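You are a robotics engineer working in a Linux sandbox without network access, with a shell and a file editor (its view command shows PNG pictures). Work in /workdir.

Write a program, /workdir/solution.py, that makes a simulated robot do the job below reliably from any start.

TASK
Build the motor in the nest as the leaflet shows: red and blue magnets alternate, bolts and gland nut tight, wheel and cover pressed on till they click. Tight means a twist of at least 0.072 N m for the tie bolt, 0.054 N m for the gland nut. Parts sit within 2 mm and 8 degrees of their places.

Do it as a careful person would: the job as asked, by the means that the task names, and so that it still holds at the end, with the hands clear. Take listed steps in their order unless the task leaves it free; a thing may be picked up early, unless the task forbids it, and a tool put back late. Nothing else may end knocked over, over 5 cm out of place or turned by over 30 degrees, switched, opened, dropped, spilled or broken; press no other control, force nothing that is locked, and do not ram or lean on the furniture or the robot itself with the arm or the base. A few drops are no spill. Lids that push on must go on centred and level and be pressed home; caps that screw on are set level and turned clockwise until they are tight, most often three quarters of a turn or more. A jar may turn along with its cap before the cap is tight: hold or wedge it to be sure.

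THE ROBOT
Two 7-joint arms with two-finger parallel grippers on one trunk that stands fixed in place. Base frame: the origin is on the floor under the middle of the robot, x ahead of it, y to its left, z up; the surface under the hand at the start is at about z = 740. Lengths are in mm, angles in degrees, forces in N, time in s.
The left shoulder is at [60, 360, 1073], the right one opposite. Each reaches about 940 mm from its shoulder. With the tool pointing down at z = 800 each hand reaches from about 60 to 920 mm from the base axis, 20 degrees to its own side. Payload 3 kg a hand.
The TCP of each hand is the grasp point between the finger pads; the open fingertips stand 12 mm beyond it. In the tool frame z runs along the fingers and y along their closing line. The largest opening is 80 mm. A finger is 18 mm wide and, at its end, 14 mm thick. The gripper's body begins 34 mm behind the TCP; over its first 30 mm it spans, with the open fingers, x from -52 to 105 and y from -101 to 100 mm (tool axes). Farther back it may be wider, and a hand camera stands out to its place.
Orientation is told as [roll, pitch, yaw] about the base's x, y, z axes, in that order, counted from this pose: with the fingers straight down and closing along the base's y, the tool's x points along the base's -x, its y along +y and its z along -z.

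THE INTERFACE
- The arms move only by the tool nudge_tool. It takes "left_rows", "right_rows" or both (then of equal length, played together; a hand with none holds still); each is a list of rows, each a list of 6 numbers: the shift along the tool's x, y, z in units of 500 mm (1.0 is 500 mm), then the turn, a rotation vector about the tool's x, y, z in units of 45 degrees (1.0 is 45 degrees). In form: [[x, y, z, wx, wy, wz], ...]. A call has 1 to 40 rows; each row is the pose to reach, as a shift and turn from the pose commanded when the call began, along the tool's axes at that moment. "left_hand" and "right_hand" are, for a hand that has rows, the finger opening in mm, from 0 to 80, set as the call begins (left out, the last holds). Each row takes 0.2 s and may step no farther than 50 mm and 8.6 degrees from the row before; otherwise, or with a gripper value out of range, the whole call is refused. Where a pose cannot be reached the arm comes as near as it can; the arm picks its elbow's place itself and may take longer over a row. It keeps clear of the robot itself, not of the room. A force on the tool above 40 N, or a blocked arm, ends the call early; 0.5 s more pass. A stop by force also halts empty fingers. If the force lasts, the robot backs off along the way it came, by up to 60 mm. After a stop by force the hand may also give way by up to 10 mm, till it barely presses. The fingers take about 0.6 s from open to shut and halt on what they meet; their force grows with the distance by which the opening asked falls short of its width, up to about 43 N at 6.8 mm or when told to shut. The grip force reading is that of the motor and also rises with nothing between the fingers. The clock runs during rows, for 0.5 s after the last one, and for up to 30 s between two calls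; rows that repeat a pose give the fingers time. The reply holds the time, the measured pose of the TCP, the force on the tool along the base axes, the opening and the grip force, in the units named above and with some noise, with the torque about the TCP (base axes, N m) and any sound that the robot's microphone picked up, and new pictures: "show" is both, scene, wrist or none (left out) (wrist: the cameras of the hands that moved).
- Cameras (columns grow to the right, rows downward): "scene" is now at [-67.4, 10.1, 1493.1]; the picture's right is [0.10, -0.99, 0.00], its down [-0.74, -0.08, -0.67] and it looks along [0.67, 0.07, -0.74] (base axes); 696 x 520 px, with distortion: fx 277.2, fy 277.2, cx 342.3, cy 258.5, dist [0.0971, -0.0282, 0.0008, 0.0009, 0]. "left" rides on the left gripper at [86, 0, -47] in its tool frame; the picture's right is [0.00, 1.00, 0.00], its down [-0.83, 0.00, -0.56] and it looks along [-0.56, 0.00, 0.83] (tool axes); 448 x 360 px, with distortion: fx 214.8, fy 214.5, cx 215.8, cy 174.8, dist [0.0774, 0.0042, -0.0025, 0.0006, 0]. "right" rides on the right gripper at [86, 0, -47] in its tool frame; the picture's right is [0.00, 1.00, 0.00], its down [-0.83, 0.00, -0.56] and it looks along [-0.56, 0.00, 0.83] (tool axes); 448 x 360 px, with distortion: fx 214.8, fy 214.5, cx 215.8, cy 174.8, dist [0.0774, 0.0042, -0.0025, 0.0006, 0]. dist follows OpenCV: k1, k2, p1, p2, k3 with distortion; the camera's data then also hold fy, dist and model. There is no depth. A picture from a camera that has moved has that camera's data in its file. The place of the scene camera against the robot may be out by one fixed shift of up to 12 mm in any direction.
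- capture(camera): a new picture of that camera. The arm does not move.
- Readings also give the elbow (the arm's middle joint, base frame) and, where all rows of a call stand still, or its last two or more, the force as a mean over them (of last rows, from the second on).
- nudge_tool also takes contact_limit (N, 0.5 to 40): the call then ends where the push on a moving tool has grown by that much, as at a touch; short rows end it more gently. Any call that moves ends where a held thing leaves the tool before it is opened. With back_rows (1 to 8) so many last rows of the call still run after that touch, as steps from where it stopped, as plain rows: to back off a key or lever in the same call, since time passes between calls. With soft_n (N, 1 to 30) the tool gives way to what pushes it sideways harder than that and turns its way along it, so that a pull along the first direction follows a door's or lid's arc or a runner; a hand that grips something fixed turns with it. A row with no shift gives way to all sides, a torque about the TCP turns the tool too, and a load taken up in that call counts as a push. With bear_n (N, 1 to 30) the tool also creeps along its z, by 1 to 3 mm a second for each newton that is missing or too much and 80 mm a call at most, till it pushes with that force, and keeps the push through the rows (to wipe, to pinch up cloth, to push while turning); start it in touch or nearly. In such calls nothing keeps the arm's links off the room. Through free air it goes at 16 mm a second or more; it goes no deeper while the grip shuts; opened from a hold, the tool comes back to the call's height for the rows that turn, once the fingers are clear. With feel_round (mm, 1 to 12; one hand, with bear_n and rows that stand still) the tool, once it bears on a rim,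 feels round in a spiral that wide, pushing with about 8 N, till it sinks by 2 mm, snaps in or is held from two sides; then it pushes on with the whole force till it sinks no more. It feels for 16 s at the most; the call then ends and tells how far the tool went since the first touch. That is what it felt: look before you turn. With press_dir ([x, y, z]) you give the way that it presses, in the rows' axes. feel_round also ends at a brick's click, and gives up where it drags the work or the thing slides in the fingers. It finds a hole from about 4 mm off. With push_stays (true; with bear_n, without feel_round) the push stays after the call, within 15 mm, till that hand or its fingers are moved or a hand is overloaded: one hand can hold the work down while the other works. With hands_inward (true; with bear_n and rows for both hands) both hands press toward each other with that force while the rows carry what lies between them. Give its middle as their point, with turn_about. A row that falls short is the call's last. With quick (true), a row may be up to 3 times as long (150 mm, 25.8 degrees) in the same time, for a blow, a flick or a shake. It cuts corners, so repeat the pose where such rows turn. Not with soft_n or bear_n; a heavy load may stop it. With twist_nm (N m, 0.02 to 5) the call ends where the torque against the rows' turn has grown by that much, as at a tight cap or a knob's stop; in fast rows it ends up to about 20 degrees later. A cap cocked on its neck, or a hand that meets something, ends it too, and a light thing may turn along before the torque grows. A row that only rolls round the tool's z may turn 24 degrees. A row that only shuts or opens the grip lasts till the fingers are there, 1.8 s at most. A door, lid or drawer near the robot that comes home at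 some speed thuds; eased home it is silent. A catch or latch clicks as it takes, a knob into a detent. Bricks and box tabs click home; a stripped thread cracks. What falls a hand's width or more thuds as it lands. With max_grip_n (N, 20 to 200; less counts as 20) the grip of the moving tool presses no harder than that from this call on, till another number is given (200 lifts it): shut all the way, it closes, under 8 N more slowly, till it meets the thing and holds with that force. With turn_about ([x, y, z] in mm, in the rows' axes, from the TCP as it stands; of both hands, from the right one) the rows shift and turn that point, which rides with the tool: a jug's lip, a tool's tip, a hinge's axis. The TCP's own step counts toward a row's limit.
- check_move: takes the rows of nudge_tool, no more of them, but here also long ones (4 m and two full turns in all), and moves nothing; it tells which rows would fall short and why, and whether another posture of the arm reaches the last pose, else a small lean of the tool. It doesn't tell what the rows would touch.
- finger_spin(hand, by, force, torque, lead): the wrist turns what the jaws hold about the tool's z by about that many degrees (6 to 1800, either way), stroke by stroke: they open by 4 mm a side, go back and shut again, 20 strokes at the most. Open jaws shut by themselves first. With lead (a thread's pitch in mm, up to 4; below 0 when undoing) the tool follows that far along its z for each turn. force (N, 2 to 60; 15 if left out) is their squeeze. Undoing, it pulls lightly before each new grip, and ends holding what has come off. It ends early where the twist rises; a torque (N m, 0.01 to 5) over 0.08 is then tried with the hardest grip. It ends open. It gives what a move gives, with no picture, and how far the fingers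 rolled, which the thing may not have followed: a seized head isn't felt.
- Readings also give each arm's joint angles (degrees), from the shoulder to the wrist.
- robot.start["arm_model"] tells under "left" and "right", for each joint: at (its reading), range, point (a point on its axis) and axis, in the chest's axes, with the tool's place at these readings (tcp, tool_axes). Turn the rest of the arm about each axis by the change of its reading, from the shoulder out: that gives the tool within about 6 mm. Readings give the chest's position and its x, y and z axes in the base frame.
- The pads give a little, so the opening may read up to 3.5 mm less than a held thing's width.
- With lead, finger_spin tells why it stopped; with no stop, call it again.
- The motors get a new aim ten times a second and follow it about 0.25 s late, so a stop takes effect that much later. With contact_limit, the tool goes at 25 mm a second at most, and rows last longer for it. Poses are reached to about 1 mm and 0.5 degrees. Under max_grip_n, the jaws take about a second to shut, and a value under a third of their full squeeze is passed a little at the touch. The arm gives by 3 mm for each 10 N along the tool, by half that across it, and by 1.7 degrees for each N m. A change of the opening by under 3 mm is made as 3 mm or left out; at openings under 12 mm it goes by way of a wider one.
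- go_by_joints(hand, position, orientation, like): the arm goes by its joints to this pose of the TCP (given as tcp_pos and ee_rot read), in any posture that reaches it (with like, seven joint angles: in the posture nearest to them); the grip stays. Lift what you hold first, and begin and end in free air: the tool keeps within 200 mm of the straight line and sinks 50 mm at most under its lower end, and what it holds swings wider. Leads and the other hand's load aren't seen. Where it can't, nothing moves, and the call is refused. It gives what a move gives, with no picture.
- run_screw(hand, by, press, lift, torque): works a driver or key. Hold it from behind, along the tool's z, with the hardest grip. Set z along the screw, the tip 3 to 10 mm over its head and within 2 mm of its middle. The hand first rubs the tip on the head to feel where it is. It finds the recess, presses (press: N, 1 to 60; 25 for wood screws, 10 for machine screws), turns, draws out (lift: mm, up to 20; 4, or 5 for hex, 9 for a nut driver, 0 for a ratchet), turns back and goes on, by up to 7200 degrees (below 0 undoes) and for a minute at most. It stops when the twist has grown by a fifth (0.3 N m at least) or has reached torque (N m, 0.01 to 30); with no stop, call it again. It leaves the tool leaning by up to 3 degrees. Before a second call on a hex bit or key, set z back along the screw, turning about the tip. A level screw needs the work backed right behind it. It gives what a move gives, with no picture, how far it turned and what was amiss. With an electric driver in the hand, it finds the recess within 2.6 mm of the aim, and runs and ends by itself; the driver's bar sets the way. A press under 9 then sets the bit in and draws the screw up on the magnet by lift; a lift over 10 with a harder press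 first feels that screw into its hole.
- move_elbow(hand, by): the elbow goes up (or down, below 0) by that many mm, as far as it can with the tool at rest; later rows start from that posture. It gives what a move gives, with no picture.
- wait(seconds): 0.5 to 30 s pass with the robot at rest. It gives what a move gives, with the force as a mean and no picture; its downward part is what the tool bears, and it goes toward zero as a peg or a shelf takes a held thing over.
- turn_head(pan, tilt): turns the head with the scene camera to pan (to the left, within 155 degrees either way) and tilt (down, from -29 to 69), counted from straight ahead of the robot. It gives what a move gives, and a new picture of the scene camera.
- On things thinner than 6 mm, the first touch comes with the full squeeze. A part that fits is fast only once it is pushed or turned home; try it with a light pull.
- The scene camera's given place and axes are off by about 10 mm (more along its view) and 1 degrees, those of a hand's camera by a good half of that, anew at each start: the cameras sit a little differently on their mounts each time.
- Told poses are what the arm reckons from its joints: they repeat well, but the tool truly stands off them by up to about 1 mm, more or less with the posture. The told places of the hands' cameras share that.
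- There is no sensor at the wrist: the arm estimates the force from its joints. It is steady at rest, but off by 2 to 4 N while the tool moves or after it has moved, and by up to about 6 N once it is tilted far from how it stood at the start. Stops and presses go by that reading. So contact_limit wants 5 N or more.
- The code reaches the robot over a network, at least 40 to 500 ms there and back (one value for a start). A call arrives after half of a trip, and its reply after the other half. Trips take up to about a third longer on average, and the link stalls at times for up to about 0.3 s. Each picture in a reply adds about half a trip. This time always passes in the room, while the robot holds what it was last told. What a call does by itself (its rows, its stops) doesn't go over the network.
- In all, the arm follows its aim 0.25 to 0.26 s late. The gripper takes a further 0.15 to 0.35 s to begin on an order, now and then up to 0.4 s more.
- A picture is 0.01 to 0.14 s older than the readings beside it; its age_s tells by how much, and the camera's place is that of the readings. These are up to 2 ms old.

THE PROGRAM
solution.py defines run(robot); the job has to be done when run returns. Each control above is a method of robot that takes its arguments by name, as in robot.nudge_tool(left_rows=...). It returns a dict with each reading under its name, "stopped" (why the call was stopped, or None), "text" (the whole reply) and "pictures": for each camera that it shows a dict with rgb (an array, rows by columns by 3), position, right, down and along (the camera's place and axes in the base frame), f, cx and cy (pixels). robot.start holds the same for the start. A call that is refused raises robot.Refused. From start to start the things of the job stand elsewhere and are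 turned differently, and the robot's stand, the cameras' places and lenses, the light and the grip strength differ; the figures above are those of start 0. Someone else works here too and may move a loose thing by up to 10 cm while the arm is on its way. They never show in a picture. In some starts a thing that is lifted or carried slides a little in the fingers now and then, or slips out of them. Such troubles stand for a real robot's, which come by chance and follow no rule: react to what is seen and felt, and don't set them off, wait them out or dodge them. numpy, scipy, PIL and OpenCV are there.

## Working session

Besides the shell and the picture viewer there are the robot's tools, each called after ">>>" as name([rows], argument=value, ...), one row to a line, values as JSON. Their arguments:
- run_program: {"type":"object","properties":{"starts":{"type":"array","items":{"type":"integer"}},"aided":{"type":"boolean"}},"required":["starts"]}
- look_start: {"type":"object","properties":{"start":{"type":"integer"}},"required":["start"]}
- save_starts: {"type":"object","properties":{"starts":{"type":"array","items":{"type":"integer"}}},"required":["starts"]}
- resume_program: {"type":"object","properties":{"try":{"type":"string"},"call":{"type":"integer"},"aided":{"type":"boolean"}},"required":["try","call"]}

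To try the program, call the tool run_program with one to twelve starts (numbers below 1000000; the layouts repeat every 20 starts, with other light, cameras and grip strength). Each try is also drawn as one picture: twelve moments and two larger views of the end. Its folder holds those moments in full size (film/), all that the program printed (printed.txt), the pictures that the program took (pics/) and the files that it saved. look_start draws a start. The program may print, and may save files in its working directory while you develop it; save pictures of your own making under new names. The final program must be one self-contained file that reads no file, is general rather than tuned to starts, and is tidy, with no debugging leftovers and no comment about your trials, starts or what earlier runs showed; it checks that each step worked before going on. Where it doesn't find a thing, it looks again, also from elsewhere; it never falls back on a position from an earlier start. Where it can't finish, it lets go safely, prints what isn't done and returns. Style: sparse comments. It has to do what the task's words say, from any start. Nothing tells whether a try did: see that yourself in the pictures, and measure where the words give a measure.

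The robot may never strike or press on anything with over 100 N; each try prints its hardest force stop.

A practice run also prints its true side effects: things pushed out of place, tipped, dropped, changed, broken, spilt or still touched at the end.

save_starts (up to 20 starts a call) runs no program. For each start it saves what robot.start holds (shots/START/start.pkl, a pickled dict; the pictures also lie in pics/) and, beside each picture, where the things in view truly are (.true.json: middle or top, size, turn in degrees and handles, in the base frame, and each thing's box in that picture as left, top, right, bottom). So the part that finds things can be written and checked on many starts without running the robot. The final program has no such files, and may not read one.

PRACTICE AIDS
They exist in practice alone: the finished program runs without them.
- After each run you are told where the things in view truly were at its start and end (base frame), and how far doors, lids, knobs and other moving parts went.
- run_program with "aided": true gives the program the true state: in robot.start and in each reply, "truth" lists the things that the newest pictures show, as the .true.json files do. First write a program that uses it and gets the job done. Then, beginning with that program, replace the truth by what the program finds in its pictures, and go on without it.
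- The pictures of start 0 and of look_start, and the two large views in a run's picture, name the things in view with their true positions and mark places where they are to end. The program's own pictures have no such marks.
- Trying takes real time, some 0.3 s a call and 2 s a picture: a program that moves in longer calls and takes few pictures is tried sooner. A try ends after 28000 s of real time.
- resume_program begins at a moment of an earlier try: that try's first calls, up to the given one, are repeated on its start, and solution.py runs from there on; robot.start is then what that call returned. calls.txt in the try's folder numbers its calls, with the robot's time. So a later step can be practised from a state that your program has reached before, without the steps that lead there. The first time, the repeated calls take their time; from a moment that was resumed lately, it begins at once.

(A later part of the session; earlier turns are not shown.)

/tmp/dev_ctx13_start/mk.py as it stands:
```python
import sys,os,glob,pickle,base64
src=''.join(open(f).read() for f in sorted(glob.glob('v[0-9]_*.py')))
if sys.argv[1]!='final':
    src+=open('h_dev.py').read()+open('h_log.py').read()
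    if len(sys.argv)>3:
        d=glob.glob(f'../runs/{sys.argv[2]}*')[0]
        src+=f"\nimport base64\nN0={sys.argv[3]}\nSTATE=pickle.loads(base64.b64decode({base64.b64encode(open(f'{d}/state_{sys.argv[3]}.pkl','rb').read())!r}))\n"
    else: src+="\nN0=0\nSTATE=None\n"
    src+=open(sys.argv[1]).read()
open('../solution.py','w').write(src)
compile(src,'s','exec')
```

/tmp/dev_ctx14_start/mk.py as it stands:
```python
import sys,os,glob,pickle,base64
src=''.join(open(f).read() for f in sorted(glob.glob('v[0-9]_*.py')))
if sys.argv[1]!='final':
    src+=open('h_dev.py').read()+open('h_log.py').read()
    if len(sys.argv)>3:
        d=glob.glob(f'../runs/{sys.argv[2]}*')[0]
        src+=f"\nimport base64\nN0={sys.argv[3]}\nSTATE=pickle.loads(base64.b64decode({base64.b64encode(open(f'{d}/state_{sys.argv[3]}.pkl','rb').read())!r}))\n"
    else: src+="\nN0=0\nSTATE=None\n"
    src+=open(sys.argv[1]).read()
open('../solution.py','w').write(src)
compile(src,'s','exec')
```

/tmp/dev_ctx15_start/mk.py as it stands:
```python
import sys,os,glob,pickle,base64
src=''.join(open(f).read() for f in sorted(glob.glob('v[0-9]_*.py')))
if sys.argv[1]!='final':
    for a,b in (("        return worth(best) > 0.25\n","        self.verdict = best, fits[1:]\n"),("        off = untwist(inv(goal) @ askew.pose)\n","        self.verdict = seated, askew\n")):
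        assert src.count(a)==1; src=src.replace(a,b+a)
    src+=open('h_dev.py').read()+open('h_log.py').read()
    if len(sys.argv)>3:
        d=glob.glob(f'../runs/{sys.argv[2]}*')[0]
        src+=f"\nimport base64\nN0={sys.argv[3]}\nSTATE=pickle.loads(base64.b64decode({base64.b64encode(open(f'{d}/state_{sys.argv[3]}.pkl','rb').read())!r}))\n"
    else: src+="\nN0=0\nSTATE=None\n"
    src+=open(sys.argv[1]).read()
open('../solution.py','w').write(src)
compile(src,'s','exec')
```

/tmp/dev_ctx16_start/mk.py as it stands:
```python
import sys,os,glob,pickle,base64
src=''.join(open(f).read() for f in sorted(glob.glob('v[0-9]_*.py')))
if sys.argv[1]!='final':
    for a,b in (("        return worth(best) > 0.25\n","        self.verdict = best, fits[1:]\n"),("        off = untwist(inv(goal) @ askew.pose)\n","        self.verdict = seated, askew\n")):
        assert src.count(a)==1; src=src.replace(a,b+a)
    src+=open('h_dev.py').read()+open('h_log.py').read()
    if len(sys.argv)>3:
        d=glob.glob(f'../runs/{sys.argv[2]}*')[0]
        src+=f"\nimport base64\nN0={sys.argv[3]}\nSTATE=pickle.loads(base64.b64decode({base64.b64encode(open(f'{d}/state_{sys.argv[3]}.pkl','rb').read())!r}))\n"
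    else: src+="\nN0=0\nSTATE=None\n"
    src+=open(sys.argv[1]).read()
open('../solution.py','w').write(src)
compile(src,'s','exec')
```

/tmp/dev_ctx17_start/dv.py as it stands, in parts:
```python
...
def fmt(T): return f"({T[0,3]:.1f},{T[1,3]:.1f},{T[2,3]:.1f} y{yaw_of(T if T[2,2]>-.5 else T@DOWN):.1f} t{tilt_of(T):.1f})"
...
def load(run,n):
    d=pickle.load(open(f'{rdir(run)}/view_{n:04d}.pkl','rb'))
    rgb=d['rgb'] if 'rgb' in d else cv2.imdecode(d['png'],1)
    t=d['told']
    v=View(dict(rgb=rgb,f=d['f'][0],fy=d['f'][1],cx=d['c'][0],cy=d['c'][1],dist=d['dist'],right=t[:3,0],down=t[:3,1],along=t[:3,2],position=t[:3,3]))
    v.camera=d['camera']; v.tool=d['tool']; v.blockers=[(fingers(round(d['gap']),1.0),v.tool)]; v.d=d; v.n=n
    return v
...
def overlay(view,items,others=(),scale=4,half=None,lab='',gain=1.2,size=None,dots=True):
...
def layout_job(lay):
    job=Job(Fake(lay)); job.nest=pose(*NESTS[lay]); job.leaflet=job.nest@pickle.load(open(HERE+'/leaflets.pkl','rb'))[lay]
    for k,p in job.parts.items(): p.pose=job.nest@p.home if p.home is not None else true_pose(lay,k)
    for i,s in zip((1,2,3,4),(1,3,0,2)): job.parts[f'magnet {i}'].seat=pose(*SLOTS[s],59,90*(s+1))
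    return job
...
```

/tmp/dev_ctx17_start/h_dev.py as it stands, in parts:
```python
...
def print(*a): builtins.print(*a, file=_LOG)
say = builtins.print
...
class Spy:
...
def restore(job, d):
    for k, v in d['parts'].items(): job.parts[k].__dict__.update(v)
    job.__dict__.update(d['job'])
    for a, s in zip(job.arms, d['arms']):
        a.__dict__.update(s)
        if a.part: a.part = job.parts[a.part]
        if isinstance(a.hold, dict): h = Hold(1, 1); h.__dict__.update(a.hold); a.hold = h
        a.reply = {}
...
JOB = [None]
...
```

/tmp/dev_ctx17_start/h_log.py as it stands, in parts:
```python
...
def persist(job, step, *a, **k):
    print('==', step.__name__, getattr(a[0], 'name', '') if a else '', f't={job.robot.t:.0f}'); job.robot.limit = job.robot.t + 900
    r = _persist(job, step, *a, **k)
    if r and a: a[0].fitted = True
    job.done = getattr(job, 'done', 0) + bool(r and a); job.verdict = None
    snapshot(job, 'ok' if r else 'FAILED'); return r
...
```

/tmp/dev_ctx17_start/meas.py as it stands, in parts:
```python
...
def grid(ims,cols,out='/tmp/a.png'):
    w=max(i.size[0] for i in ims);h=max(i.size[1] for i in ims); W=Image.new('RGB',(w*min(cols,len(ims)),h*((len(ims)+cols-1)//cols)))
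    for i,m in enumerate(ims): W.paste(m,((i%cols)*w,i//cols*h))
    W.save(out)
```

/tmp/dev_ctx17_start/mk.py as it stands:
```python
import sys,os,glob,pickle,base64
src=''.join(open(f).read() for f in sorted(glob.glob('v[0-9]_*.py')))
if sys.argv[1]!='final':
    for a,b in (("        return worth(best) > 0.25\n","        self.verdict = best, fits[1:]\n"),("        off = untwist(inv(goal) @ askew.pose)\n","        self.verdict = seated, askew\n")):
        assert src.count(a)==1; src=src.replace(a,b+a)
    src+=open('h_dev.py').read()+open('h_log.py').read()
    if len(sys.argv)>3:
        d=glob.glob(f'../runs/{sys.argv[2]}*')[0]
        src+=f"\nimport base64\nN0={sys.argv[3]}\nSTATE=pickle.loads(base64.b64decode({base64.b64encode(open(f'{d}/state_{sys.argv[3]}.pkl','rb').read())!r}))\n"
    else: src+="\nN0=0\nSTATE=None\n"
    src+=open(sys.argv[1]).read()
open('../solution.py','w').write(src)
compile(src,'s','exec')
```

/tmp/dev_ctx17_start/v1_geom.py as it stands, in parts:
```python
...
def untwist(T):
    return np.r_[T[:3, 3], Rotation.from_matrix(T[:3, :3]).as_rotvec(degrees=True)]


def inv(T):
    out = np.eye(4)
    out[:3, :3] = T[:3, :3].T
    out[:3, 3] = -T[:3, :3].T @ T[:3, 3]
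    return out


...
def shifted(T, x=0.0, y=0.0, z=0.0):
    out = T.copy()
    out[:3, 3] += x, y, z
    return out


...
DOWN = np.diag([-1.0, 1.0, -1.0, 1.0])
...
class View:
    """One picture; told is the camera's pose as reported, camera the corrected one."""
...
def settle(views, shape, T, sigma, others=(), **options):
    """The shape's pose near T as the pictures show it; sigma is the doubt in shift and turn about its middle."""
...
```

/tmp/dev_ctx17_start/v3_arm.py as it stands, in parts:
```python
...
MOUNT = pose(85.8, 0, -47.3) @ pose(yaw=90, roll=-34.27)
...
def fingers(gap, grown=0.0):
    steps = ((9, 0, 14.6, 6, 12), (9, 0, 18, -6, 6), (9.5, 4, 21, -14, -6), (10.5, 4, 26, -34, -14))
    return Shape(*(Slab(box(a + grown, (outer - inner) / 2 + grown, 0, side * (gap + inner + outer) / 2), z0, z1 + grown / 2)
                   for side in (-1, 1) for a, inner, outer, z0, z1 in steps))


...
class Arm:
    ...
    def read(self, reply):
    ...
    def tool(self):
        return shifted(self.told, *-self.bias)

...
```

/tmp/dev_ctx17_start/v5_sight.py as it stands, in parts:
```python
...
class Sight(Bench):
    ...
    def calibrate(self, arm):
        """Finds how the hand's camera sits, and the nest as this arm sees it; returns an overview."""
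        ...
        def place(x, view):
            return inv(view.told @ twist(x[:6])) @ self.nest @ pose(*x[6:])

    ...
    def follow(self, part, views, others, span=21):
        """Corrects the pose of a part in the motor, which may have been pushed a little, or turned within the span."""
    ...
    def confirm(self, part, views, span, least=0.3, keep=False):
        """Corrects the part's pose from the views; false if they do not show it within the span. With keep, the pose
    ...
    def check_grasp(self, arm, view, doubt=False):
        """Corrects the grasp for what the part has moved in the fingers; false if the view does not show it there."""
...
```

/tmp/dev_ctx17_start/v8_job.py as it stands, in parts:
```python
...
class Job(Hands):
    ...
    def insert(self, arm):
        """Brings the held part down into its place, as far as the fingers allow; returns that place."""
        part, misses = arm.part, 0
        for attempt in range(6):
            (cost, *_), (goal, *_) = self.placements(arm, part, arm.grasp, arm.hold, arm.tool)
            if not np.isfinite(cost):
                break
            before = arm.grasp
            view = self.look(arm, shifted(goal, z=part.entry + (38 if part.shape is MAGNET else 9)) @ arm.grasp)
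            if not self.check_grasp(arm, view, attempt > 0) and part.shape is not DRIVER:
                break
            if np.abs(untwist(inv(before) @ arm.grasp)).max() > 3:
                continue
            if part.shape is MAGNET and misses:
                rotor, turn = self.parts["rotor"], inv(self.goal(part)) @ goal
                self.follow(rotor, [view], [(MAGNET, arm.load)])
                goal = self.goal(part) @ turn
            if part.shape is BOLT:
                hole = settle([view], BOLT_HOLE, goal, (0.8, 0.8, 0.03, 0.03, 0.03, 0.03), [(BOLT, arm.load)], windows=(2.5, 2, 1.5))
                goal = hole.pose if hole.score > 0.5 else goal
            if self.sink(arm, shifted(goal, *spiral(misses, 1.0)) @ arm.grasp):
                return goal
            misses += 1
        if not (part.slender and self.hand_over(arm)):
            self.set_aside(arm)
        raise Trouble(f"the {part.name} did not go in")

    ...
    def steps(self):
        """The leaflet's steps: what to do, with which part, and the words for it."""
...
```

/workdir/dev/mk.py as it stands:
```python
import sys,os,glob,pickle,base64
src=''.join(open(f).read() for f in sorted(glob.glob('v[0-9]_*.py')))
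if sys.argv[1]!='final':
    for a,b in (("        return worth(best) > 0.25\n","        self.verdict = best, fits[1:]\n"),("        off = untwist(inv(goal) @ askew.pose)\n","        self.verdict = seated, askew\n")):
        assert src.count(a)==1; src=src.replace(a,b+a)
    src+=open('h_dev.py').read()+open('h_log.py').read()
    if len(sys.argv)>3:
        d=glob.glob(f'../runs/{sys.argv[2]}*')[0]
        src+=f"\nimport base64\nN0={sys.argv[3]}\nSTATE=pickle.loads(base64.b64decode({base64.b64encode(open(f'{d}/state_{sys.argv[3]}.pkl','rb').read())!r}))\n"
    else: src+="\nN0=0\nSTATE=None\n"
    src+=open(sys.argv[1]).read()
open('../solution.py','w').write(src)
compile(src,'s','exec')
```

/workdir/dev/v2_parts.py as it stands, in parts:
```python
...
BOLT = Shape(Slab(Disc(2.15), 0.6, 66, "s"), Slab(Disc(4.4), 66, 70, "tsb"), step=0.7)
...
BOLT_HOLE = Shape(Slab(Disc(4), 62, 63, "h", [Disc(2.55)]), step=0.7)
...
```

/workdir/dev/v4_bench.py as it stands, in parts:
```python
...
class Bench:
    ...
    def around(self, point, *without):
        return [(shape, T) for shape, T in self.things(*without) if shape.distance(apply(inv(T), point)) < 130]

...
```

```bash
cd /workdir; python3 - <<'E'
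import glob,re
n=0;miss=[]
for f in sorted(glob.glob('runs/0[234]*/log.txt')):
    L=open(f).read().split('\n== ')
    for s in L:
        if s.startswith('fit bolt'):
            n+=1
            if 'MISSED' in s: miss.append((f,s))
print(n,len(miss))
for f,s in miss[-8:]:
    print(f); print('\n'.join(l[:170] for l in s.splitlines() if re.search('fit bolt|in hand|lowered|MISSED|sunk|HANDED|inspect|ASIDE',l))[:1800])
E
cat > /tmp/chk/c1.py <<'E'
exec(open('/workdir/dev/dv.py').read())
import json
D='/workdir/runs/053_start510/pics/'
def pic(n):
    d=json.load(open(f'{D}{n:03d}_left.json')); d['rgb']=np.array(Image.open(f'{D}{n:03d}_left.png').convert('RGB')); return d
job=layout_job(10); arm=job.arms[0]
it=iter((7,9,10,13,15,16,19,21))
def view(n,gap=80):
    v=View(pic(n),arm.fix,arm.shift); v.tool=v.told@inv(arm.mount); v.blockers=[(fingers(gap,1.0),v.tool)]; v.n=n; return v
job.look=lambda a,T,g=None: view(next(it)); job.send_home=lambda a:None
job.overview=lambda a,h=None:[view(n) for n in (24,25,27,28,30,33)]
arm.drawn_in=lambda T,*a:T
job.calibrate(arm); print(untwist(arm.fix),fmt(job.nest),untwist(inv(MOUNT)@arm.mount))
pickle.dump((arm.fix,job.nest),open('/tmp/chk/c510.pkl','wb'))
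E
timeout 200 python3 /tmp/chk/c1.py
```

```text
330 2
runs/036_start329/log.txt
fit bolt 3 t=1936
   HANDED (-221.9,-91.1,55.2 y71.6 t42.3)
   in hand v655 0.5 0 [-0.01  0.12 -0.81 -0.32 -0.39 -0.  ] load (-23.4,-22.2,119.0 y60.0 t0.2) TRUE[-26, -24, 157] z121..192 y-76 t2
   lowered to 40.0 (-23.1,-23.3,107.3 y60.1 t0.3) force [ 0.2 -2.3  0.1]
   MISSED [-2.9 -3.5 66.9]
   in hand v664 0.48 SLID [ 0.    0.16 -0.22 -0.74 -0.34 -0.  ] load (-23.4,-22.1,117.9 y60.0 t0.7) TRUE[-27, -26, 155] z119..190 y-73 t6
   lowered to 2.8 (-25.1,-23.7,71.6 y59.6 t0.7) force [ 0.4 -2.  -1.1]
   sunk [-1.2 -1.8 19.8]
   inspect v673 True 0.39 [ 0.2  -0.29  0.18 -0.6   0.74 -0.04] | rival 0.45 (-29.1,-28.5,49.7 y59.9 t7.8) TRUE[-30, -29, 79] z44..114 y-54 t1 | base (0.6,0.5,97.5 y89.9 
runs/047_start454/log.txt
fit bolt 3 t=1325
   HANDED False
   ASIDE (-132.4,-170.9,4.3 y-33.2 t90.0)
   HANDED (-219.4,-13.9,49.7 y-90.1 t46.3)
   in hand v489 0.56 0 [ 0.    0.15 -0.39 -0.48  0.03 -0.01] load (-24.4,-23.4,118.2 y-15.2 t0.2) TRUE[-25, -24, 155] z120..190 y-7 t178
   lowered to 37.7 (-24.3,-23.8,108.4 y-15.2 t0.3) force [2.  1.3 1.9]
   MISSED [ 0.   2.3 67.3]
   in hand v497 0.58 0.65 [ 0.    0.07  0.35 -0.65  0.27 -0.  ] load (-24.8,-22.7,117.0 y-15.1 t0.9) TRUE[-26, -24, 155] z120..190 y-5 t178
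   lowered to 36.5 (-24.3,-22.3,106.9 y-15.1 t0.4) force [-0.8  0.9  1. ]
   MISSED [-4.5 -0.6 68.7]
   in hand v505 0.52 0.53 [-0.01  0.05 -0.34 -0.31  0.09 -0.  ] load (-25.6,-23.3,119.1 y0.1 t0.5) TRUE[-26, -25, 158] z123..194 y9 t178
   lowered to 38.6 (-24.3,-24.0,105.6 y0.1 t0.3) force [-0.3  1.5  2.6]
   MISSED [ 1.8  0.2 68. ]
   in hand v513 0.49 0.48 [-0.01 -0.02  0.   -0.14  0.16  0.  ] load (-24.3,-23.5,117.6 y-0.4 t0.2) TRUE[-25, -25, 158] z123..193 y9 t177
   lowered to 34.3 (-21.4,-22.3,105.0 y0.1 t0.2) force [0.3 0.8 3.2]
   MISSED [-3.3  0.1 67. ]
   in hand v521 0.5 0.55 [-0.01  0.02 -0.1   0.01  0.03 -0.  ] load (-24.4,-22.9,117.7 y-0.2 t0.1) TRUE[-26, -25, 159] z124..194 y9 t177
   lowered to 36.7 (-26.1,-23.5,103.8 y-0.2 t0.2) force [-0.2 -0.3  2.7]
   MISSED [ 0.2 -4.8 69.9]
   in hand v531 0.55 SLID [-0.03 -0.34 -0.1   0.43  0.    0.01] load (-22.0,-24.4,120.2 y-0.1 t1.4) TRUE[-26, -27, 161] z126..197 y9 t172
   lowered to 36.0 (-21.5,-26.2,104.0 y-0.2 t0.1) force [3.  2.5 1.5]
   sunk [ 0.5 -4.1 20.7]
   inspect v542 False 0.25 [ 0.27  0.86  0.2  -0.19  0.2   0.  ] | rival 0.37 (-14.9,-21.4,50.5 y0.0 t10.9)  | base (0.6,0.5,97.5 y90.9 t0.2)
   in hand v576 0.62 0 [ 0.    0.13 -0.21 -0.8  -0.52  0.  ] load (-21.1,-23.1,119.6 y15.9 t0.5) TRUE[-21, -23, 155] z120..
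[5.29 6.93 3.31 0.14 0.71 0.3 ] (670.4,99.5,740.0 y0.0 t0.0) [0. 0. 0. 0. 0. 0.]
```

```bash
cat > /tmp/chk/c2.py <<'E'
exec(open('/tmp/chk/c1.py').read().split('job.look=')[0])
arm.fix,job.nest=pickle.load(open('/tmp/chk/c510.pkl','rb'))
names=list(job.parts)
for k in names[:names.index('bolt 1')]:
    p=job.parts[k]; p.pose=job.goal(p); p.fitted=True
sh=job.parts['shield']; b=job.parts['bolt 1']
job.follow(sh,[view(293),view(294)],job.around(sh.middle,sh)); print('shield',fmt(sh.pose))
side,top=view(295),view(296,38)
print('home',fmt(b.pose)); job.confirm(b,[side],7); print(fmt(b.pose)); job.confirm(b,[side,top],3); print(fmt(b.pose), 'tool',fmt(top.tool))
stood=b.pose; b.pose=None
ims=[overlay(v,[(BOLT,stood)],size=370) for v in (side,top)]
v=view(301,4); arm.part,arm.hold=b,b.holds[0]
goal=job.goal(b); print('goal',fmt(goal),'tool',fmt(v.tool))
G=inv(shifted(goal,z=72))@v.tool; print('grasp',fmt(G),untwist(G@DOWN))
arm.grasp=arm.taken=G
ref=refine; 
def refine(*a,**k):
    f=ref(*a,**k); print('     fit',round(f.score,2),f.count,f.x); return f
for n,doubt in ((301,False),(311,True),(312,True)):
    v=view(n,4); arm.told=v.tool.copy(); arm.bias=np.zeros(3)
    print(n,'tool',fmt(v.tool),'load before',fmt(arm.load))
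    ok=job.check_grasp(arm,v,doubt); print('  ',ok,'load',fmt(arm.load),untwist(inv(G)@arm.grasp))
    hole=settle([v],BOLT_HOLE,goal,(0.8,0.8,0.03,0.03,0.03,0.03),[(BOLT,arm.load)],windows=(2.5,2,1.5)); print('   hole',fmt(hole.pose),hole.score)
    ims.append(overlay(v,[(BOLT,arm.load),(BOLT_HOLE,hole.pose)],size=740))
grid(ims[2:4]+ims[:2],2)
E
cd /workdir; timeout 250 python3 /tmp/chk/c2.py; python3 - <<'E'
import glob,re
n=h=hm=felt=0
for f in sorted(glob.glob('/workdir/runs/0[234]*/log.txt')):
    for s in open(f).read().split('\n== '):
        if s.startswith('fit bolt'):
            low=re.findall(r'lowered to ([-\d.]+)',s)
            H='HANDED (' in s; h+=H
            if low and float(low[0])>8 and 'MISSED' not in s: felt+=1; print(f[13:27],H,low,re.findall(r'sunk.*',s),re.findall(r'inspect v\d+ (\w+)',s))
print(h,felt)
E
```

```text
shield (669.9,99.0,837.5 y-0.2 t0.3)
home (775.0,9.0,744.0 y0.0 t0.0)
(775.1,8.6,744.0 y0.0 t0.1)
(775.4,8.6,744.3 y0.0 t0.3) tool (775.1,9.1,836.3 y-75.1 t170.0)
goal (693.6,122.6,787.2 y-0.2 t0.3) tool (693.5,121.5,915.4 y29.6 t169.5)
grasp (0.1,-1.0,56.2 y29.9 t169.8) [ 0.11 -0.95 56.19  2.79 -9.9  29.77]
301 tool (693.5,121.5,915.4 y29.6 t169.5) load before (693.6,122.6,859.2 y-0.2 t0.3)
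     fit 0.58 120 [ 0.03 -0.12  0.67  0.06  0.05 -0.  ]
   True load (693.6,122.6,859.2 y-0.2 t0.3) [0. 0. 0. 0. 0. 0.]
     fit 0.97 20 [ 0.29  0.13  0.   -0.   -0.   -0.  ]
   hole (693.9,122.8,787.2 y-0.2 t0.3) 0.9707388338684702
311 tool (692.9,121.5,913.6 y29.5 t169.4) load before (693.1,122.6,857.5 y-0.4 t0.4)
     fit 0.5 120 [-0.01 -0.07 -0.5  -0.16  0.06  0.02]
     fit 0.73 120 [ 0.05  0.01 -0.14  0.21  0.36  0.01]
     fit 0.64 122 [-0.03  0.12 -0.09  0.38  0.56  0.05]
     fit 0.68 94 [-0.32 -0.02 -0.08  0.1  -0.43  0.01]
     fit 0.71 119 [ 0.04 -0.07 -0.39  0.07 -0.66 -0.01]
     fit 0.63 93 [-0.25  0.11  0.05  0.27 -0.99  0.01]
     fit 0.67 118 [ 0.16 -0.03  0.08  0.17  0.7  -0.01]
     fit 0.6 109 [-0.01 -0.06 -0.49 -0.07  0.12  0.01]
   True load (698.1,125.2,854.7 y-0.4 t5.7) [-0.48  0.03 -3.05 -0.17  5.3   0.02]
     fit 0.89 20 [ 0.83 -1.37  0.    0.    0.    0.  ]
   hole (694.5,121.3,787.2 y-0.2 t0.3) 0.8914821861215969
312 tool (692.9,121.9,918.7 y30.0 t169.8) load before (698.1,124.8,859.7 y0.1 t5.4)
     fit 0.71 119 [ 0.03 -0.2   0.13 -0.22 -0.22  0.01]
     fit 0.73 120 [ 0.04  0.04 -0.13  0.28  0.34  0.01]
     fit 0.72 122 [0.06 0.12 0.38 0.39 1.83 0.05]
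     fit 0.66 94 [-0.3  -0.03 -0.1   0.05 -0.51  0.01]
     fit 0.64 92 [-0.26  0.15  0.14  0.3  -1.03 -0.  ]
     fit 0.7 119 [ 0.01 -0.02 -0.35  0.16 -0.61 -0.  ]
     fit 0.72 118 [ 0.49 -0.22  0.07 -0.02 -0.33  0.01]
     fit 0.59 109 [-0.01 -0.05 -0.49 -0.04  0.11  0.01]
   True load (698.3,124.9,859.6 y0.1 t5.6) [-0.52  0.23 -3.18  0.04  5.52 -0.01]
     fit 0.9 20 [ 1.2  -1.17  0.    0.    0.    0.  ]
   hole (694.8,121.5,787.2 y-0.2 t0.3) 0.8999883745213776
/029_start262/ False ['43.5'] [] ['True']
/029_start264/ False ['42.6'] [] ['False']
/029_start266/ False ['42.5'] [] ['True']
/029_start266/ False ['42.2'] [] ['True']
/029_start266/ False ['43.2'] [] ['True']
/029_start268/ False ['41.9'] [] ['True']
/029_start271/ False ['42.3'] [] ['True']
/029_start271/ False ['45.9'] [] ['True']
/033_start313/ False ['42.5'] ['sunk [ 1.7 -2.2 19.2]'] ['True']
/033_start314/ False ['43.1'] ['sunk [ 0.  -1.7 18.8]'] ['True']
/033_start315/ False ['42.0'] ['sunk [ 0.2  0.  19.8]'] ['True']
/033_start315/ False ['42.6'] ['sunk [-0.7  0.6 19.1]'] ['True']
/036_start328/ False ['42.1'] ['sunk [-0.7 -0.6 19. ]'] ['True']
/036_start331/ False ['41.3', '-0.9'] ['sunk [ 0.4  0.2 19.3]'] ['True']
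/036_start334/ True ['41.8', '0.6'] ['sunk [-2.   2.6 20.6]'] ['True']
/037_start342/ True ['43.9'] ['sunk [-0.2 -0.  20.2]'] ['True']
/037_start346/ False ['43.1', '0.2'] ['sunk [ 0.1 -0.5 20.2]'] ['True']
/038_start360/ False ['42.5'] ['sunk [-2.6  3.5 20.6]'] ['True']
/038_start365/ False ['41.4', '0.8'] ['sunk [-0.5  0.3 21.2]'] ['True']
/038_start365/ False ['42.2', '-0.2'] ['sunk [ 0.2  0.2 20. ]'] ['True']
/038_start375/ False ['37.6', '-0.2'] ['sunk [ 0.2 -0.1 23.3]'] ['True']
/038_start375/ False ['43.2', '-0.9'] ['sunk [ 0.2  0.5 19.4]'] ['True']
/040_start406/ False ['42.4'] ['sunk [-1.6  2.1 22.8]'] ['True']
/041_start380/ False ['42.7', '0.3'] ['sunk [ 0.2 -0.2 20.8]'] ['True']
/041_start383/ False ['42.1'] ['sunk [-1.7 -1.  18.9]'] ['True']
/041_start388/ False ['42.5'] ['sunk [-3.1 -2.  19.8]'] ['True']
/041_start389/ False ['42.8'] ['sunk [ 0.8  1.8 19.1]'] ['True']
/041_start393/ False ['42.5'] ['sunk [-0.8  1.5 18.4]'] ['True']
/041_start399/ False ['42.1'] ['sunk [-1.8  2.3 19.6]'] ['True']
/044_start418/ False ['41.6', '-0.6'] ['sunk [-0.  -0.5 20.4]'] ['True']
/044_start420/ False ['42.7'] ['sunk [-1.1  2.8 19.8]'] ['True']
/045_start422/ False ['43.1'] ['sunk [-0.6  3.2 18.8]'] ['True']
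/045_start422/ False ['42.2'] ['sunk [-1.   2.3 22.3]'] ['True']
/045_start429/ False ['37.9'] ['sunk [-1.  -0.  19.2]'] ['True']
/045_start435/ False ['42.0', '0.2'] ['sunk [-0.3 -0.4 21. ]'] ['True']
/047_start452/ False ['38.4', '0.1'] ['sunk [-0.1 -0.1 24.7]'] ['True']
/047_start454/ True ['38.6'] ['sunk [-0.4  0.6 19.6]'] ['True']
/047_start459/ True ['36.4', '0.0', '41.2'] ['sunk [ 0.  -0.4  0. ]', 'sunk [ 1.5 -2.5 22.4]'] ['True']
/047_start459/ False ['42.6'] ['sunk [ 0.9 -2.7 19.3]'] ['True']
/047_start460/ False ['43.0'] ['sunk [ 0.7  0.  19.3]'] ['True']
/047_start460/ False ['42.4'] ['sunk [-1.3  0.5 20.1]'] ['True']
/047_start461/ False ['42.4'] ['sunk [-2.3  0.2 19.7]'] ['True']
52 42
```

View /tmp/a.png

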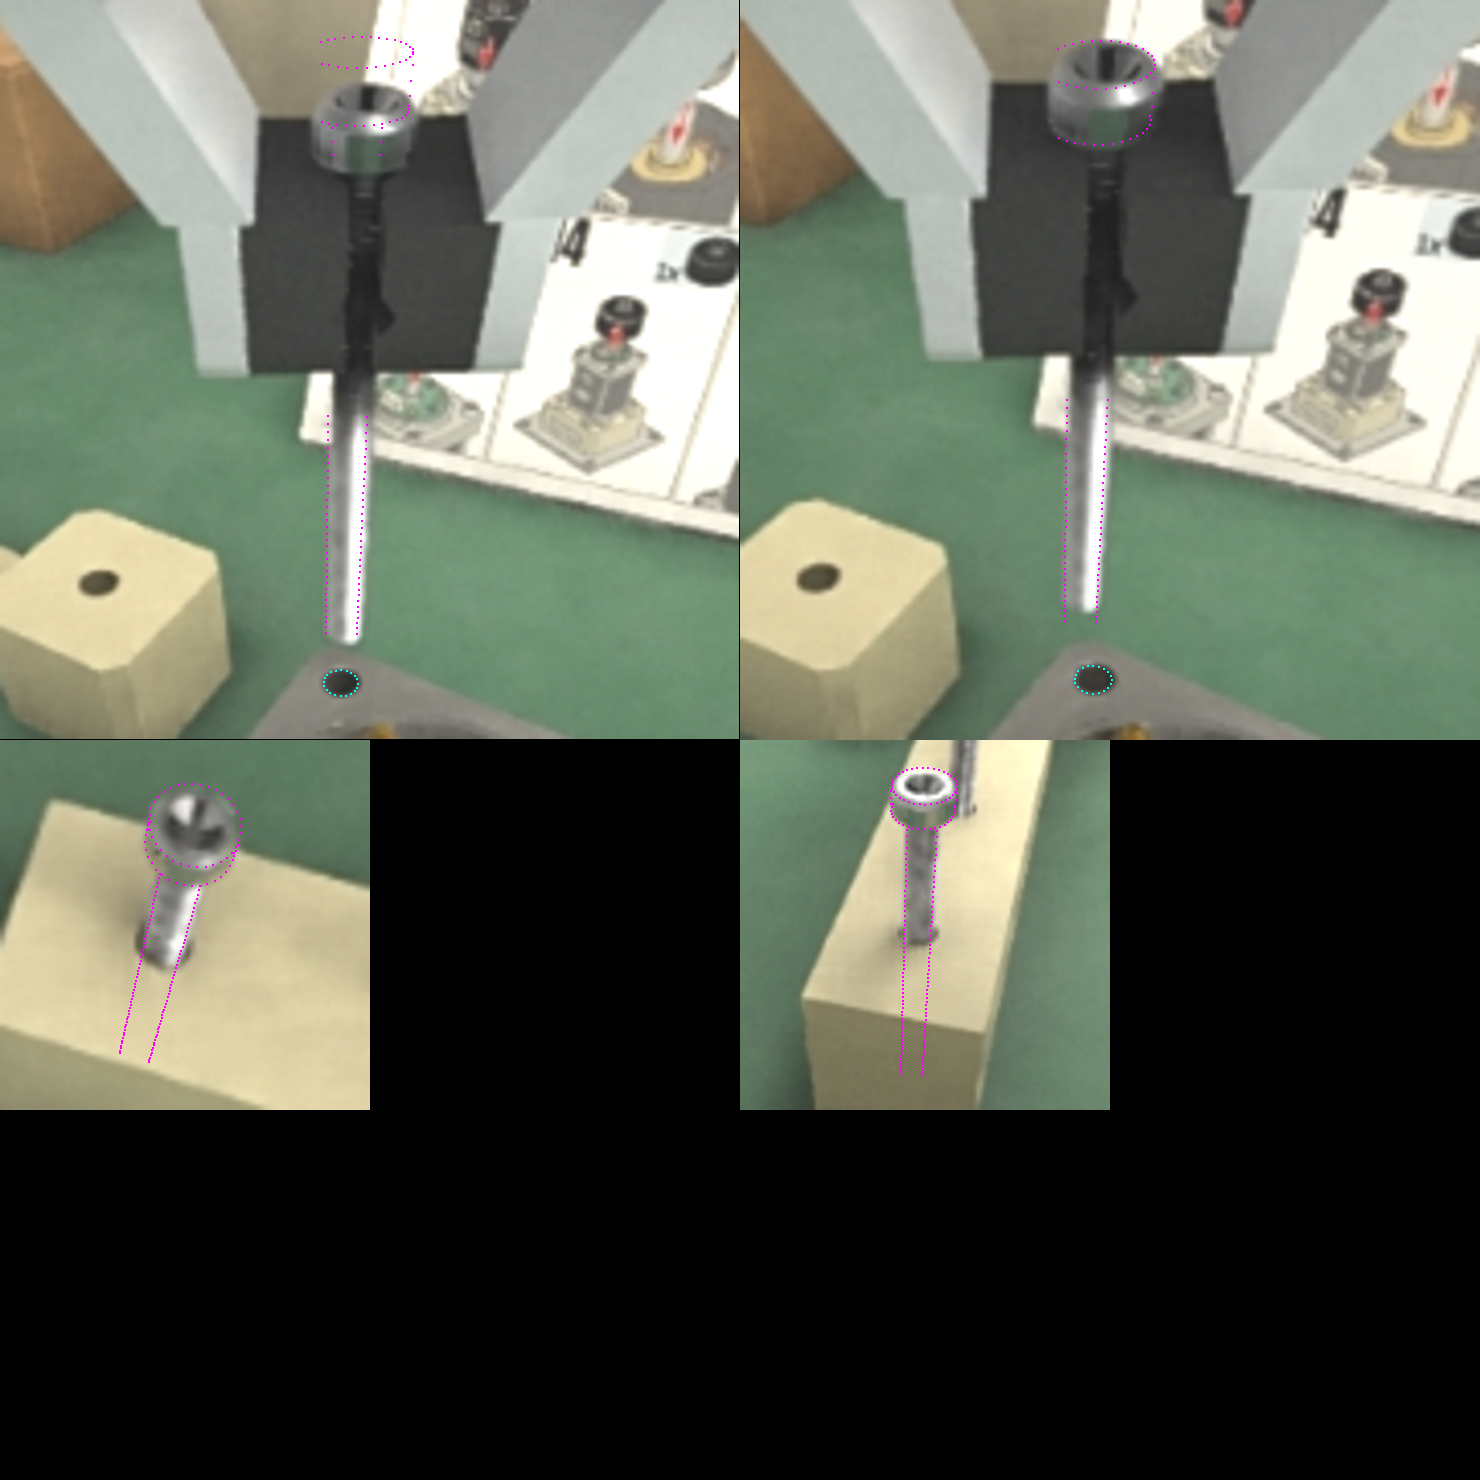

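```bash
cd /workdir; sed -n 1,60p dev/h_dev.py | cut -c1-200 | grep -n "view_\|grasp\|taken" ; nproc; cat > /tmp/chk/c3.py <<'E'
exec(open('/tmp/chk/c2.py').read().split('ref=refine')[0])
ref=refine
def refine(*a,**k):
    f=ref(*a,**k); FITS.append(f); return f
FITS=[]
v=view(301,4); arm.told=v.tool.copy(); arm.bias=np.zeros(3)
ok=job.check_grasp(arm,v,True)
for f in FITS: print(round(f.score,2),f.count,untwist(inv(G)@f.pose))
print(ok,fmt(arm.load),untwist(inv(G)@arm.grasp))
grid([overlay(v,[(BOLT,arm.load)],size=740)],1)
E
timeout 100 python3 /tmp/chk/c3.py | tail -10; python3 - <<'E'
import pickle,glob
d=pickle.load(open(glob.glob('/workdir/runs/045_start422/view_03*.pkl')[0],'rb')); print({k:(type(v).__name__) for k,v in d.items()})
E
for r in 033 036 037 038 041 044 045 047; do echo $r $(ls runs/${r}_*/view_* 2>/dev/null | wc -l); done
```

```text
2
grasp (0.1,-1.0,56.2 y29.9 t169.8) [ 0.11 -0.95 56.19  2.79 -9.9  29.77]
0.58 120 [-0.03  0.12 -0.67 -0.06 -0.05  0.  ]
0.68 124 [-6.02 -0.07  0.08 -0.29  7.69  0.01]
0.71 120 [-4.09 -0.08 -1.32 -0.39  6.4   0.02]
0.63 123 [-6.93 -0.14  1.21 -0.47 10.96  0.  ]
0.74 120 [-1.21  0.06 -2.89 -0.17  1.46  0.02]
0.74 119 [ 0.57  0.17 -3.81 -0.1   0.33 -0.01]
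0.52 169 [-10.83  -0.18   5.76  -0.49  17.98  -0.06]
0.73 120 [-0.01  0.14 -3.54 -0.08  0.1   0.  ]
True (694.4,122.8,855.7 y-0.3 t0.4) [-0.01  0.14 -3.54 -0.08  0.1   0.  ]
{'f': 'ndarray', 'c': 'ndarray', 'dist': 'ndarray', 'told': 'ndarray', 'camera': 'ndarray', 'tool': 'ndarray', 'gap': 'float', 'side': 'str', 'truth': 'list', 'nest': 'ndarray', 'part': 'NoneType', 'grasp': 'ndarray', 'other': 'tuple', 'png': 'ndarray', 'poses': 'dict'}
033 2172
036 2571
037 1947
038 1919
041 3540
044 2277
045 3107
047 2441
```

View /tmp/a.png

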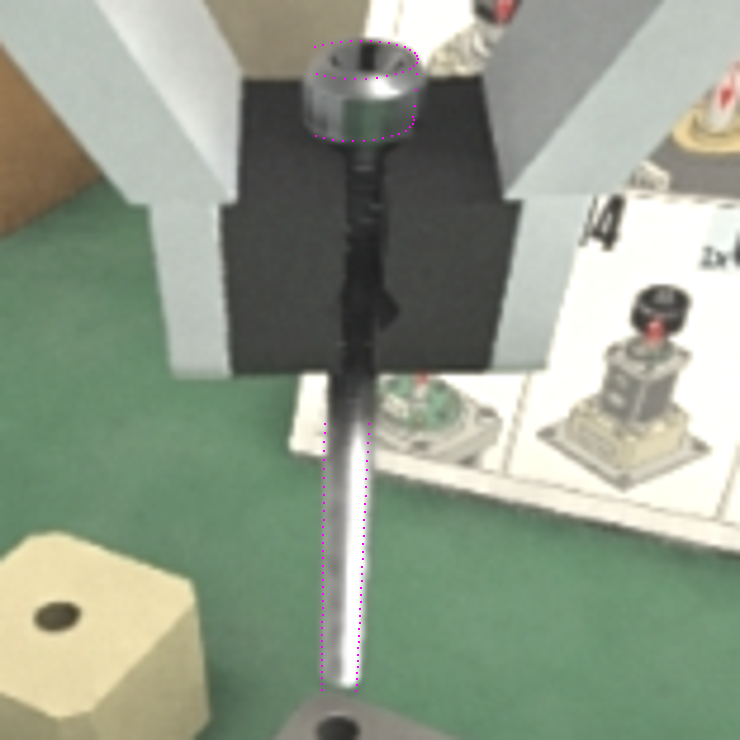

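```bash
cd /workdir/dev; python3 - <<'E'
s=open('v8_job.py').read()
a='''        """Brings the held part down into its place, as far as the fingers allow; returns that place."""
'''
b='''        """Brings the held part down into its place, as far as the fingers allow; returns that place.
        A bolt that has missed is taken anew: the hand's own camera cannot tell how it has tipped in the fingers."""
'''
assert s.count(a)==1; s=s.replace(a,b)
a='''            if not np.isfinite(cost):
                break
            before = arm.grasp
'''
b='''            if not np.isfinite(cost) or part.shape is BOLT and misses:
                break
            before = arm.grasp
'''
assert s.count(a)==1; s=s.replace(a,b)
open('v8_job.py','w').write(s)
E
cat h_dev.py | cut -c1-190; ls -t t*.py x*.py | head -3; cat $(ls -t t*.py | head -1) | cut -c1-200; for r in 045_start430 045_start422 045_start428; do grep -n -B2 "== fit bolt 1" ../runs/$r/log.txt | cut -c1-150; done; ls -d ../runs/045*
```

```text
# ================= dev harness
import pickle, time, os, traceback, builtins, warnings
np.set_printoptions(precision=2, suppress=True, linewidth=190)
_LOG = open('log.txt', 'w', buffering=1)
def print(*a): builtins.print(*a, file=_LOG)
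say = builtins.print
TRUE_NAME = {"flange": "flange", "rotor": "rotor", "stator": "stator", "shield": "shield", "wheel": "wheel", "cover": "cover", "gland nut": "nut", "hall board": "board", "balance ring": "rin
def tn(name): return TRUE_NAME.get(name) or [w for w in ('bearing', 'magnet', 'bolt', 'driver') if w in name][0]
class Spy:
    def __init__(s, robot, n0=0):
        s._r = robot; s.start = robot.start; s.n = n0; s.truth = {}; s.latest = []; s.note(robot.start); s.Refused = robot.Refused; s.t = robot.start.get('t', 0); s.hard = ''; s.limit = 1e9
    def note(s, o):
        if o.get('truth'):
            s.latest = o['truth']
            for t in o['truth']: s.truth[t['name']] = t
    def __getattr__(s, name):
        f = getattr(s._r, name)
        def g(**k):
            if s.t > s.limit: raise RuntimeError('dev time limit')
            o = f(**k); s.n += 1; s.note(o); s.t = o.get('t', s.t)
            known = ("stops so far", 'left_', 'right_', 't:', 'chest', 'head', 'left joints', 'right joints', 'truth')
            extra = [l for l in o['text'].split('\n') if not l.startswith(known) and l != s.hard]
            for l in extra:
                if l.startswith('hardest press'): s.hard = l
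            if extra and name not in ('capture', 'move_elbow'):
                t = ' | '.join(extra)
                for a, b in (("; the commanded pose now lies on the row's line, as far along as the tool got", ''), ('the force on the tool changed by as much as was asked', 'touch'), ('; th
                print(f'   [{s.n} {name.replace("nudge_tool", "")}]', t[:300])
            return o
        return g
def fmt(T): return f"({T[0,3]:.1f},{T[1,3]:.1f},{T[2,3]:.1f} y{yaw_of(T if T[2,2]>-.5 else T@DOWN):.1f} t{tilt_of(T):.1f})"
SKIP = ('robot', 'arms', 'parts')
def snapshot(job, tag):
    d = dict(parts={k: {a: getattr(p, a) for a in ('pose', 'fitted', 'seat', 'lost', 'colour', 'oriented', 'fast')} for k, p in job.parts.items()},
             job={k: v for k, v in job.__dict__.items() if k not in SKIP},
             arms=[{k: (v.name if k == 'part' and v else v.__dict__ if k == 'hold' and v else v) for k, v in a.__dict__.items() if k not in ('robot', 'reply')} for a in job.arms])
    pickle.dump(d, open(f'state_{job.robot.n}.pkl', 'wb')); print(f'## state {job.robot.n} t={job.robot.t:.0f} {tag}')
def restore(job, d):
    for k, v in d['parts'].items(): job.parts[k].__dict__.update(v)
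    job.__dict__.update(d['job'])
    for a, s in zip(job.arms, d['arms']):
        a.__dict__.update(s)
        if a.part: a.part = job.parts[a.part]
        if isinstance(a.hold, dict): h = Hold(1, 1); h.__dict__.update(a.hold); a.hold = h
        a.reply = {}
def truths(job, name, near, within=60):
    return [t for t in job.robot.latest if t['name'].endswith(tn(name)) and np.linalg.norm(np.array(t['centre'][:2]) - near[:2]) < within]
def tt(job, name, near, within=45, rel=None):
    rel = job.nest[:3, 3] if rel is None else rel
    ts = sorted(truths(job, name, near, within), key=lambda t: np.linalg.norm(np.array(t['centre']) - near))[:1]
    return ' '.join(f"TRUE{np.round(np.array(t['centre']) - rel).astype(int).tolist()} z{t['foot_top_z'][0]-740:.0f}..{t['foot_top_z'][1]-740:.0f} y{t['yaw']:.0f} t{t['tilt']}" for t in ts)
def after(cls, name):
    def deco(hook):
        f = getattr(cls, name)
        def g(self, *a, **k):
            r = f(self, *a, **k); hook(self, r, *a, **k); return r
        setattr(cls, name, g)
    return deco
JOB = [None]
@after(Arm, 'view')
def _(arm, v):
    job = JOB[0]
    pickle.dump(dict(f=v.f, c=v.c, dist=v.dist, told=v.told, camera=v.camera, tool=v.tool, gap=arm.gap, side=arm.side, truth=job.robot.latest, nest=job.nest, part=arm.part and arm.part.name,
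                     other=(job.other(arm).tool, job.other(arm).gap), png=cv2.imencode('.png', v.rgb)[1], poses={k: p.pose for k, p in job.parts.items()}), open(f'view_{job.robot.n:04d}.pkl'
    v.n = job.robot.n
_settle = settle
def settle(views, shape, T, *a, **k):
    fit = _settle(views, shape, T, *a, **k); LAST[:] = [fit]; return fit
LAST = []
x.py
x9.py
x7.py
import sys,re,glob
for d in sorted(x for r in sys.argv[1:] for x in glob.glob(f'/workdir/runs/{r}_start*')):
    try: L=open(d+'/log.txt').read().split('\n== ')
    except Exception: continue
    out=[]
    for i,c in enumerate(L[1:],1):
        h=c.split('\n')[0]; t0=float(h.split('t=')[1]); m=re.findall(r'## state \d+ t=(\d+) (\w+)',c)
        ev=len(re.findall('DROPPED',c)),len(re.findall('slipped out',c))
        res=m[-1][1] if m else 'LIMIT'
        if ev!=(0,0) or res!='ok':
            out.append(f"{h.split(' t=')[0].replace('fit ','')}[{'D'*ev[0]}{'S'*ev[1]}{'T' if 'TURNING' in c else ''}{'r' if 'STROKE' in c else ''}{'h' if 'HANDED' in c else ''}] {res} {float(m[-1][0]
    print(d.split('/')[-1],'; '.join(out))
186-   inspect v302 True 0.74 [-0.06 -0.06  0.43  0.06  0.19  0.01] | rival 0.73 (-0.1,-0.1,97.9 y0.0 t0.3) TRUE[1, 1, 109] z97..120 y180 t0 | base No
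187-## state 302 t=947 ok
188:== fit bolt 1 t=947
253-   inspect v524 True 0.79 [-0.26 -0.01  0.03  0.08 -0.11  0.1 ] | rival 0.79 (-0.2,0.0,97.5 y90.1 t0.1) TRUE[0, 0, 109] z97..120 y0 t0 | base None
254-## state 524 t=1829 ok
255:== fit bolt 1 t=1829
188-   inspect v301 True 0.8 [0.33 0.24 1.12 0.25 0.23 0.2 ] | rival 0.8 (0.3,0.3,98.7 y90.2 t0.4) TRUE[0, -1, 109] z97..120 y-90 t0 | base None
189-## state 301 t=925 ok
190:== fit bolt 1 t=925
../runs/045_start422
../runs/045_start423
../runs/045_start424
../runs/045_start425
../runs/045_start426
../runs/045_start427
../runs/045_start428
../runs/045_start429
../runs/045_start430
../runs/045_start431
../runs/045_start432
../runs/045_start435
```

```bash
cd /workdir/dev; cat t9.py | cut -c1-200 | tail -22; cat > t10.py <<'E'
_sink = Job.sink
SEEN = set()
def sink(job, arm, T):
    part = arm.part
    if part.shape is BOLT and part.name not in SEEN:
        SEEN.add(part.name)
        c = job.goal(part)[:3, 3] - job.nest[:3, 3]
        T = shifted(T, -8 * np.sign(c[0]), 1.5 * np.sign(c[1]))
        print('   FORCED MISS')
    return _sink(job, arm, T)
Job.sink = sink
def run(robot):
    robot = Spy(robot, N0); job = JOB[0] = Job(robot); restore(job, STATE)
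    for step, part, done in job.steps():
        if part.shape is BOLT and done == 'fitted':
            say(part.name, job.persist(step, part))
E
python3 mk.py t10.py 045_start430 302
```

```text
exec(open('dv.py').read())
job=Job(Fake()); arm=job.arms[1]
print(arm.limits)
for z in (755,800,900):
  for d in (260,280,300,330,360,400):
    out=[]
    for l in (0,10,20,30):
        T=pose(60+d,-360,z)@pose(pitch=-l)@DOWN; j=arm.posture(T); out.append(f'{arm.stretch(T):.0f} '+('None' if j is None else str(np.round(j[1:6]).astype(int))))
    print(z,d,' | '.join(out))
```

>>> resume_program(try="045_start430", call=302, aided=true)

```text
start 430: the program crashed; ended at 947 s after 0 calls; force stops 0; side effects: none; picture: runs/054_start430/film.png
truly, at the start (base frame, mm): front flange middle [641.0, 559.0, 747.0], turned 171.0 degrees; wound stator middle [880.0, 458.0, 766.0], turned 60.0 degrees; rear shield middle [852.0, 562.0, 752.0], turned -166.0 degrees; slotted rotor middle [830.0, 76.0, 797.0], turned -34.0 degrees; sealed bearing middle [750.0, 311.0, 761.0], turned -90.0 degrees; sealed bearing middle [750.0, 369.0, 761.0], turned -90.0 degrees; balance ring middle [750.0, 427.0, 761.0], turned -90.0 degrees; preload washer middle [750.0, 485.0, 758.0], turned -90.0 degrees; red magnet middle [620.0, -16.0, 759.0], turned -90.0 degrees; blue magnet middle [620.0, -88.0, 759.0], turned -90.0 degrees; red magnet middle [620.0, -52.0, 759.0], turned -90.0 degrees; blue magnet middle [620.0, -124.0, 759.0], turned -90.0 degrees; hall board middle [635.0, -210.0, 761.0], turned -90.0 degrees; tie bolt middle [775.0, 9.0, 779.0], turned -90.0 degrees; tie bolt middle [775.0, -27.0, 779.0], turned -90.0 degrees; tie bolt middle [775.0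, -63.0, 779.0], turned -90.0 degrees
truly, at the end (base frame, mm): front flange middle [670.0, 100.0, 784.0], turned 180.0 degrees; wound stator middle [667.0, 100.0, 814.0], turned -91.0 degrees; rear shield middle [670.0, 100.0, 849.0], turned 180.0 degrees; slotted rotor middle [670.0, 100.0, 809.0], turned 0.0 degrees; preload washer middle [670.0, 100.0, 846.0], turned -124.0 degrees; hall board middle [635.0, -210.0, 761.0], turned -90.0 degrees; tie bolt middle [775.0, 9.0, 779.0], turned -90.0 degrees; tie bolt middle [775.0, -27.0, 779.0], turned -90.0 degrees; tie bolt middle [775.0, -63.0, 779.0], turned -90.0 degrees; tie bolt middle [775.0, -99.0, 779.0], turned -90.0 degrees; encoder wheel middle [825.0, -136.0, 745.0], turned 84.0 degrees; encoder cover middle [661.0, -358.0, 756.0], turned -36.0 degrees; gland nut middle [651.0, 223.0, 748.0], turned 133.0 degrees; electric cross screwdriver middle [769.0, -208.0, 899.0], turned -90.0 degrees; way bar (green end pushed in: it drives in; red: o middle [764.0, -208.0, 848.0], slid to 5.0 (shut -5.0, open 5.0); electric cross screwdriver shaft middle [770.0, -208.0, 795.0], turned to 0.0 degrees (shut 0.0, open 360.0)
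truly, parts that move: way bar (green end pushed in: it drives in; red: o slides from -5 (shut) to 5 (open) mm: 5 at the start, 5 to 5 on the way, 5 at the end; electric cross screwdriver shaft turns from 0 (shut) to 360 (open) degrees: 0 at the start, 0 to 0 on the way, 0 at the end
Traceback (most recent call last):
  File "solution.py", line 2321, in run
    robot = Spy(robot, N0); job = JOB[0] = Job(robot); restore(job, STATE)
                                           ~~~^^^^^^^
  File "solution.py", line 901, in __init__
    self.arms = [Arm(robot, "left"), Arm(robot, "right")]
                                     ~~~^^^^^^^^^^^^^^^^
  File "solution.py", line 669, in __init__
    off = untwist(inv(self.told @ MOUNT) @ View(start["pictures"][side]).told)[:3]
                                                ~~~~~~~~~~~~~~~~~^^^^^^
KeyError: 'right'
```

```bash
cd /workdir/dev; python3 - <<'E'
s=open('t10.py').read()
s=s.replace("    robot = Spy(robot, N0);","""    pics = robot.start.setdefault('pictures', {})
    for side in ('left', 'right'):
        if side not in pics: pics[side] = robot.capture(camera=side)['pictures'][side]
    robot = Spy(robot, N0);""").replace("done == 'fitted':","done == 'fitted' and part.name != 'bolt 4':")
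open('t10.py','w').write(s)
E
python3 mk.py t10.py 045_start430 302
```

```text
(no output)
```

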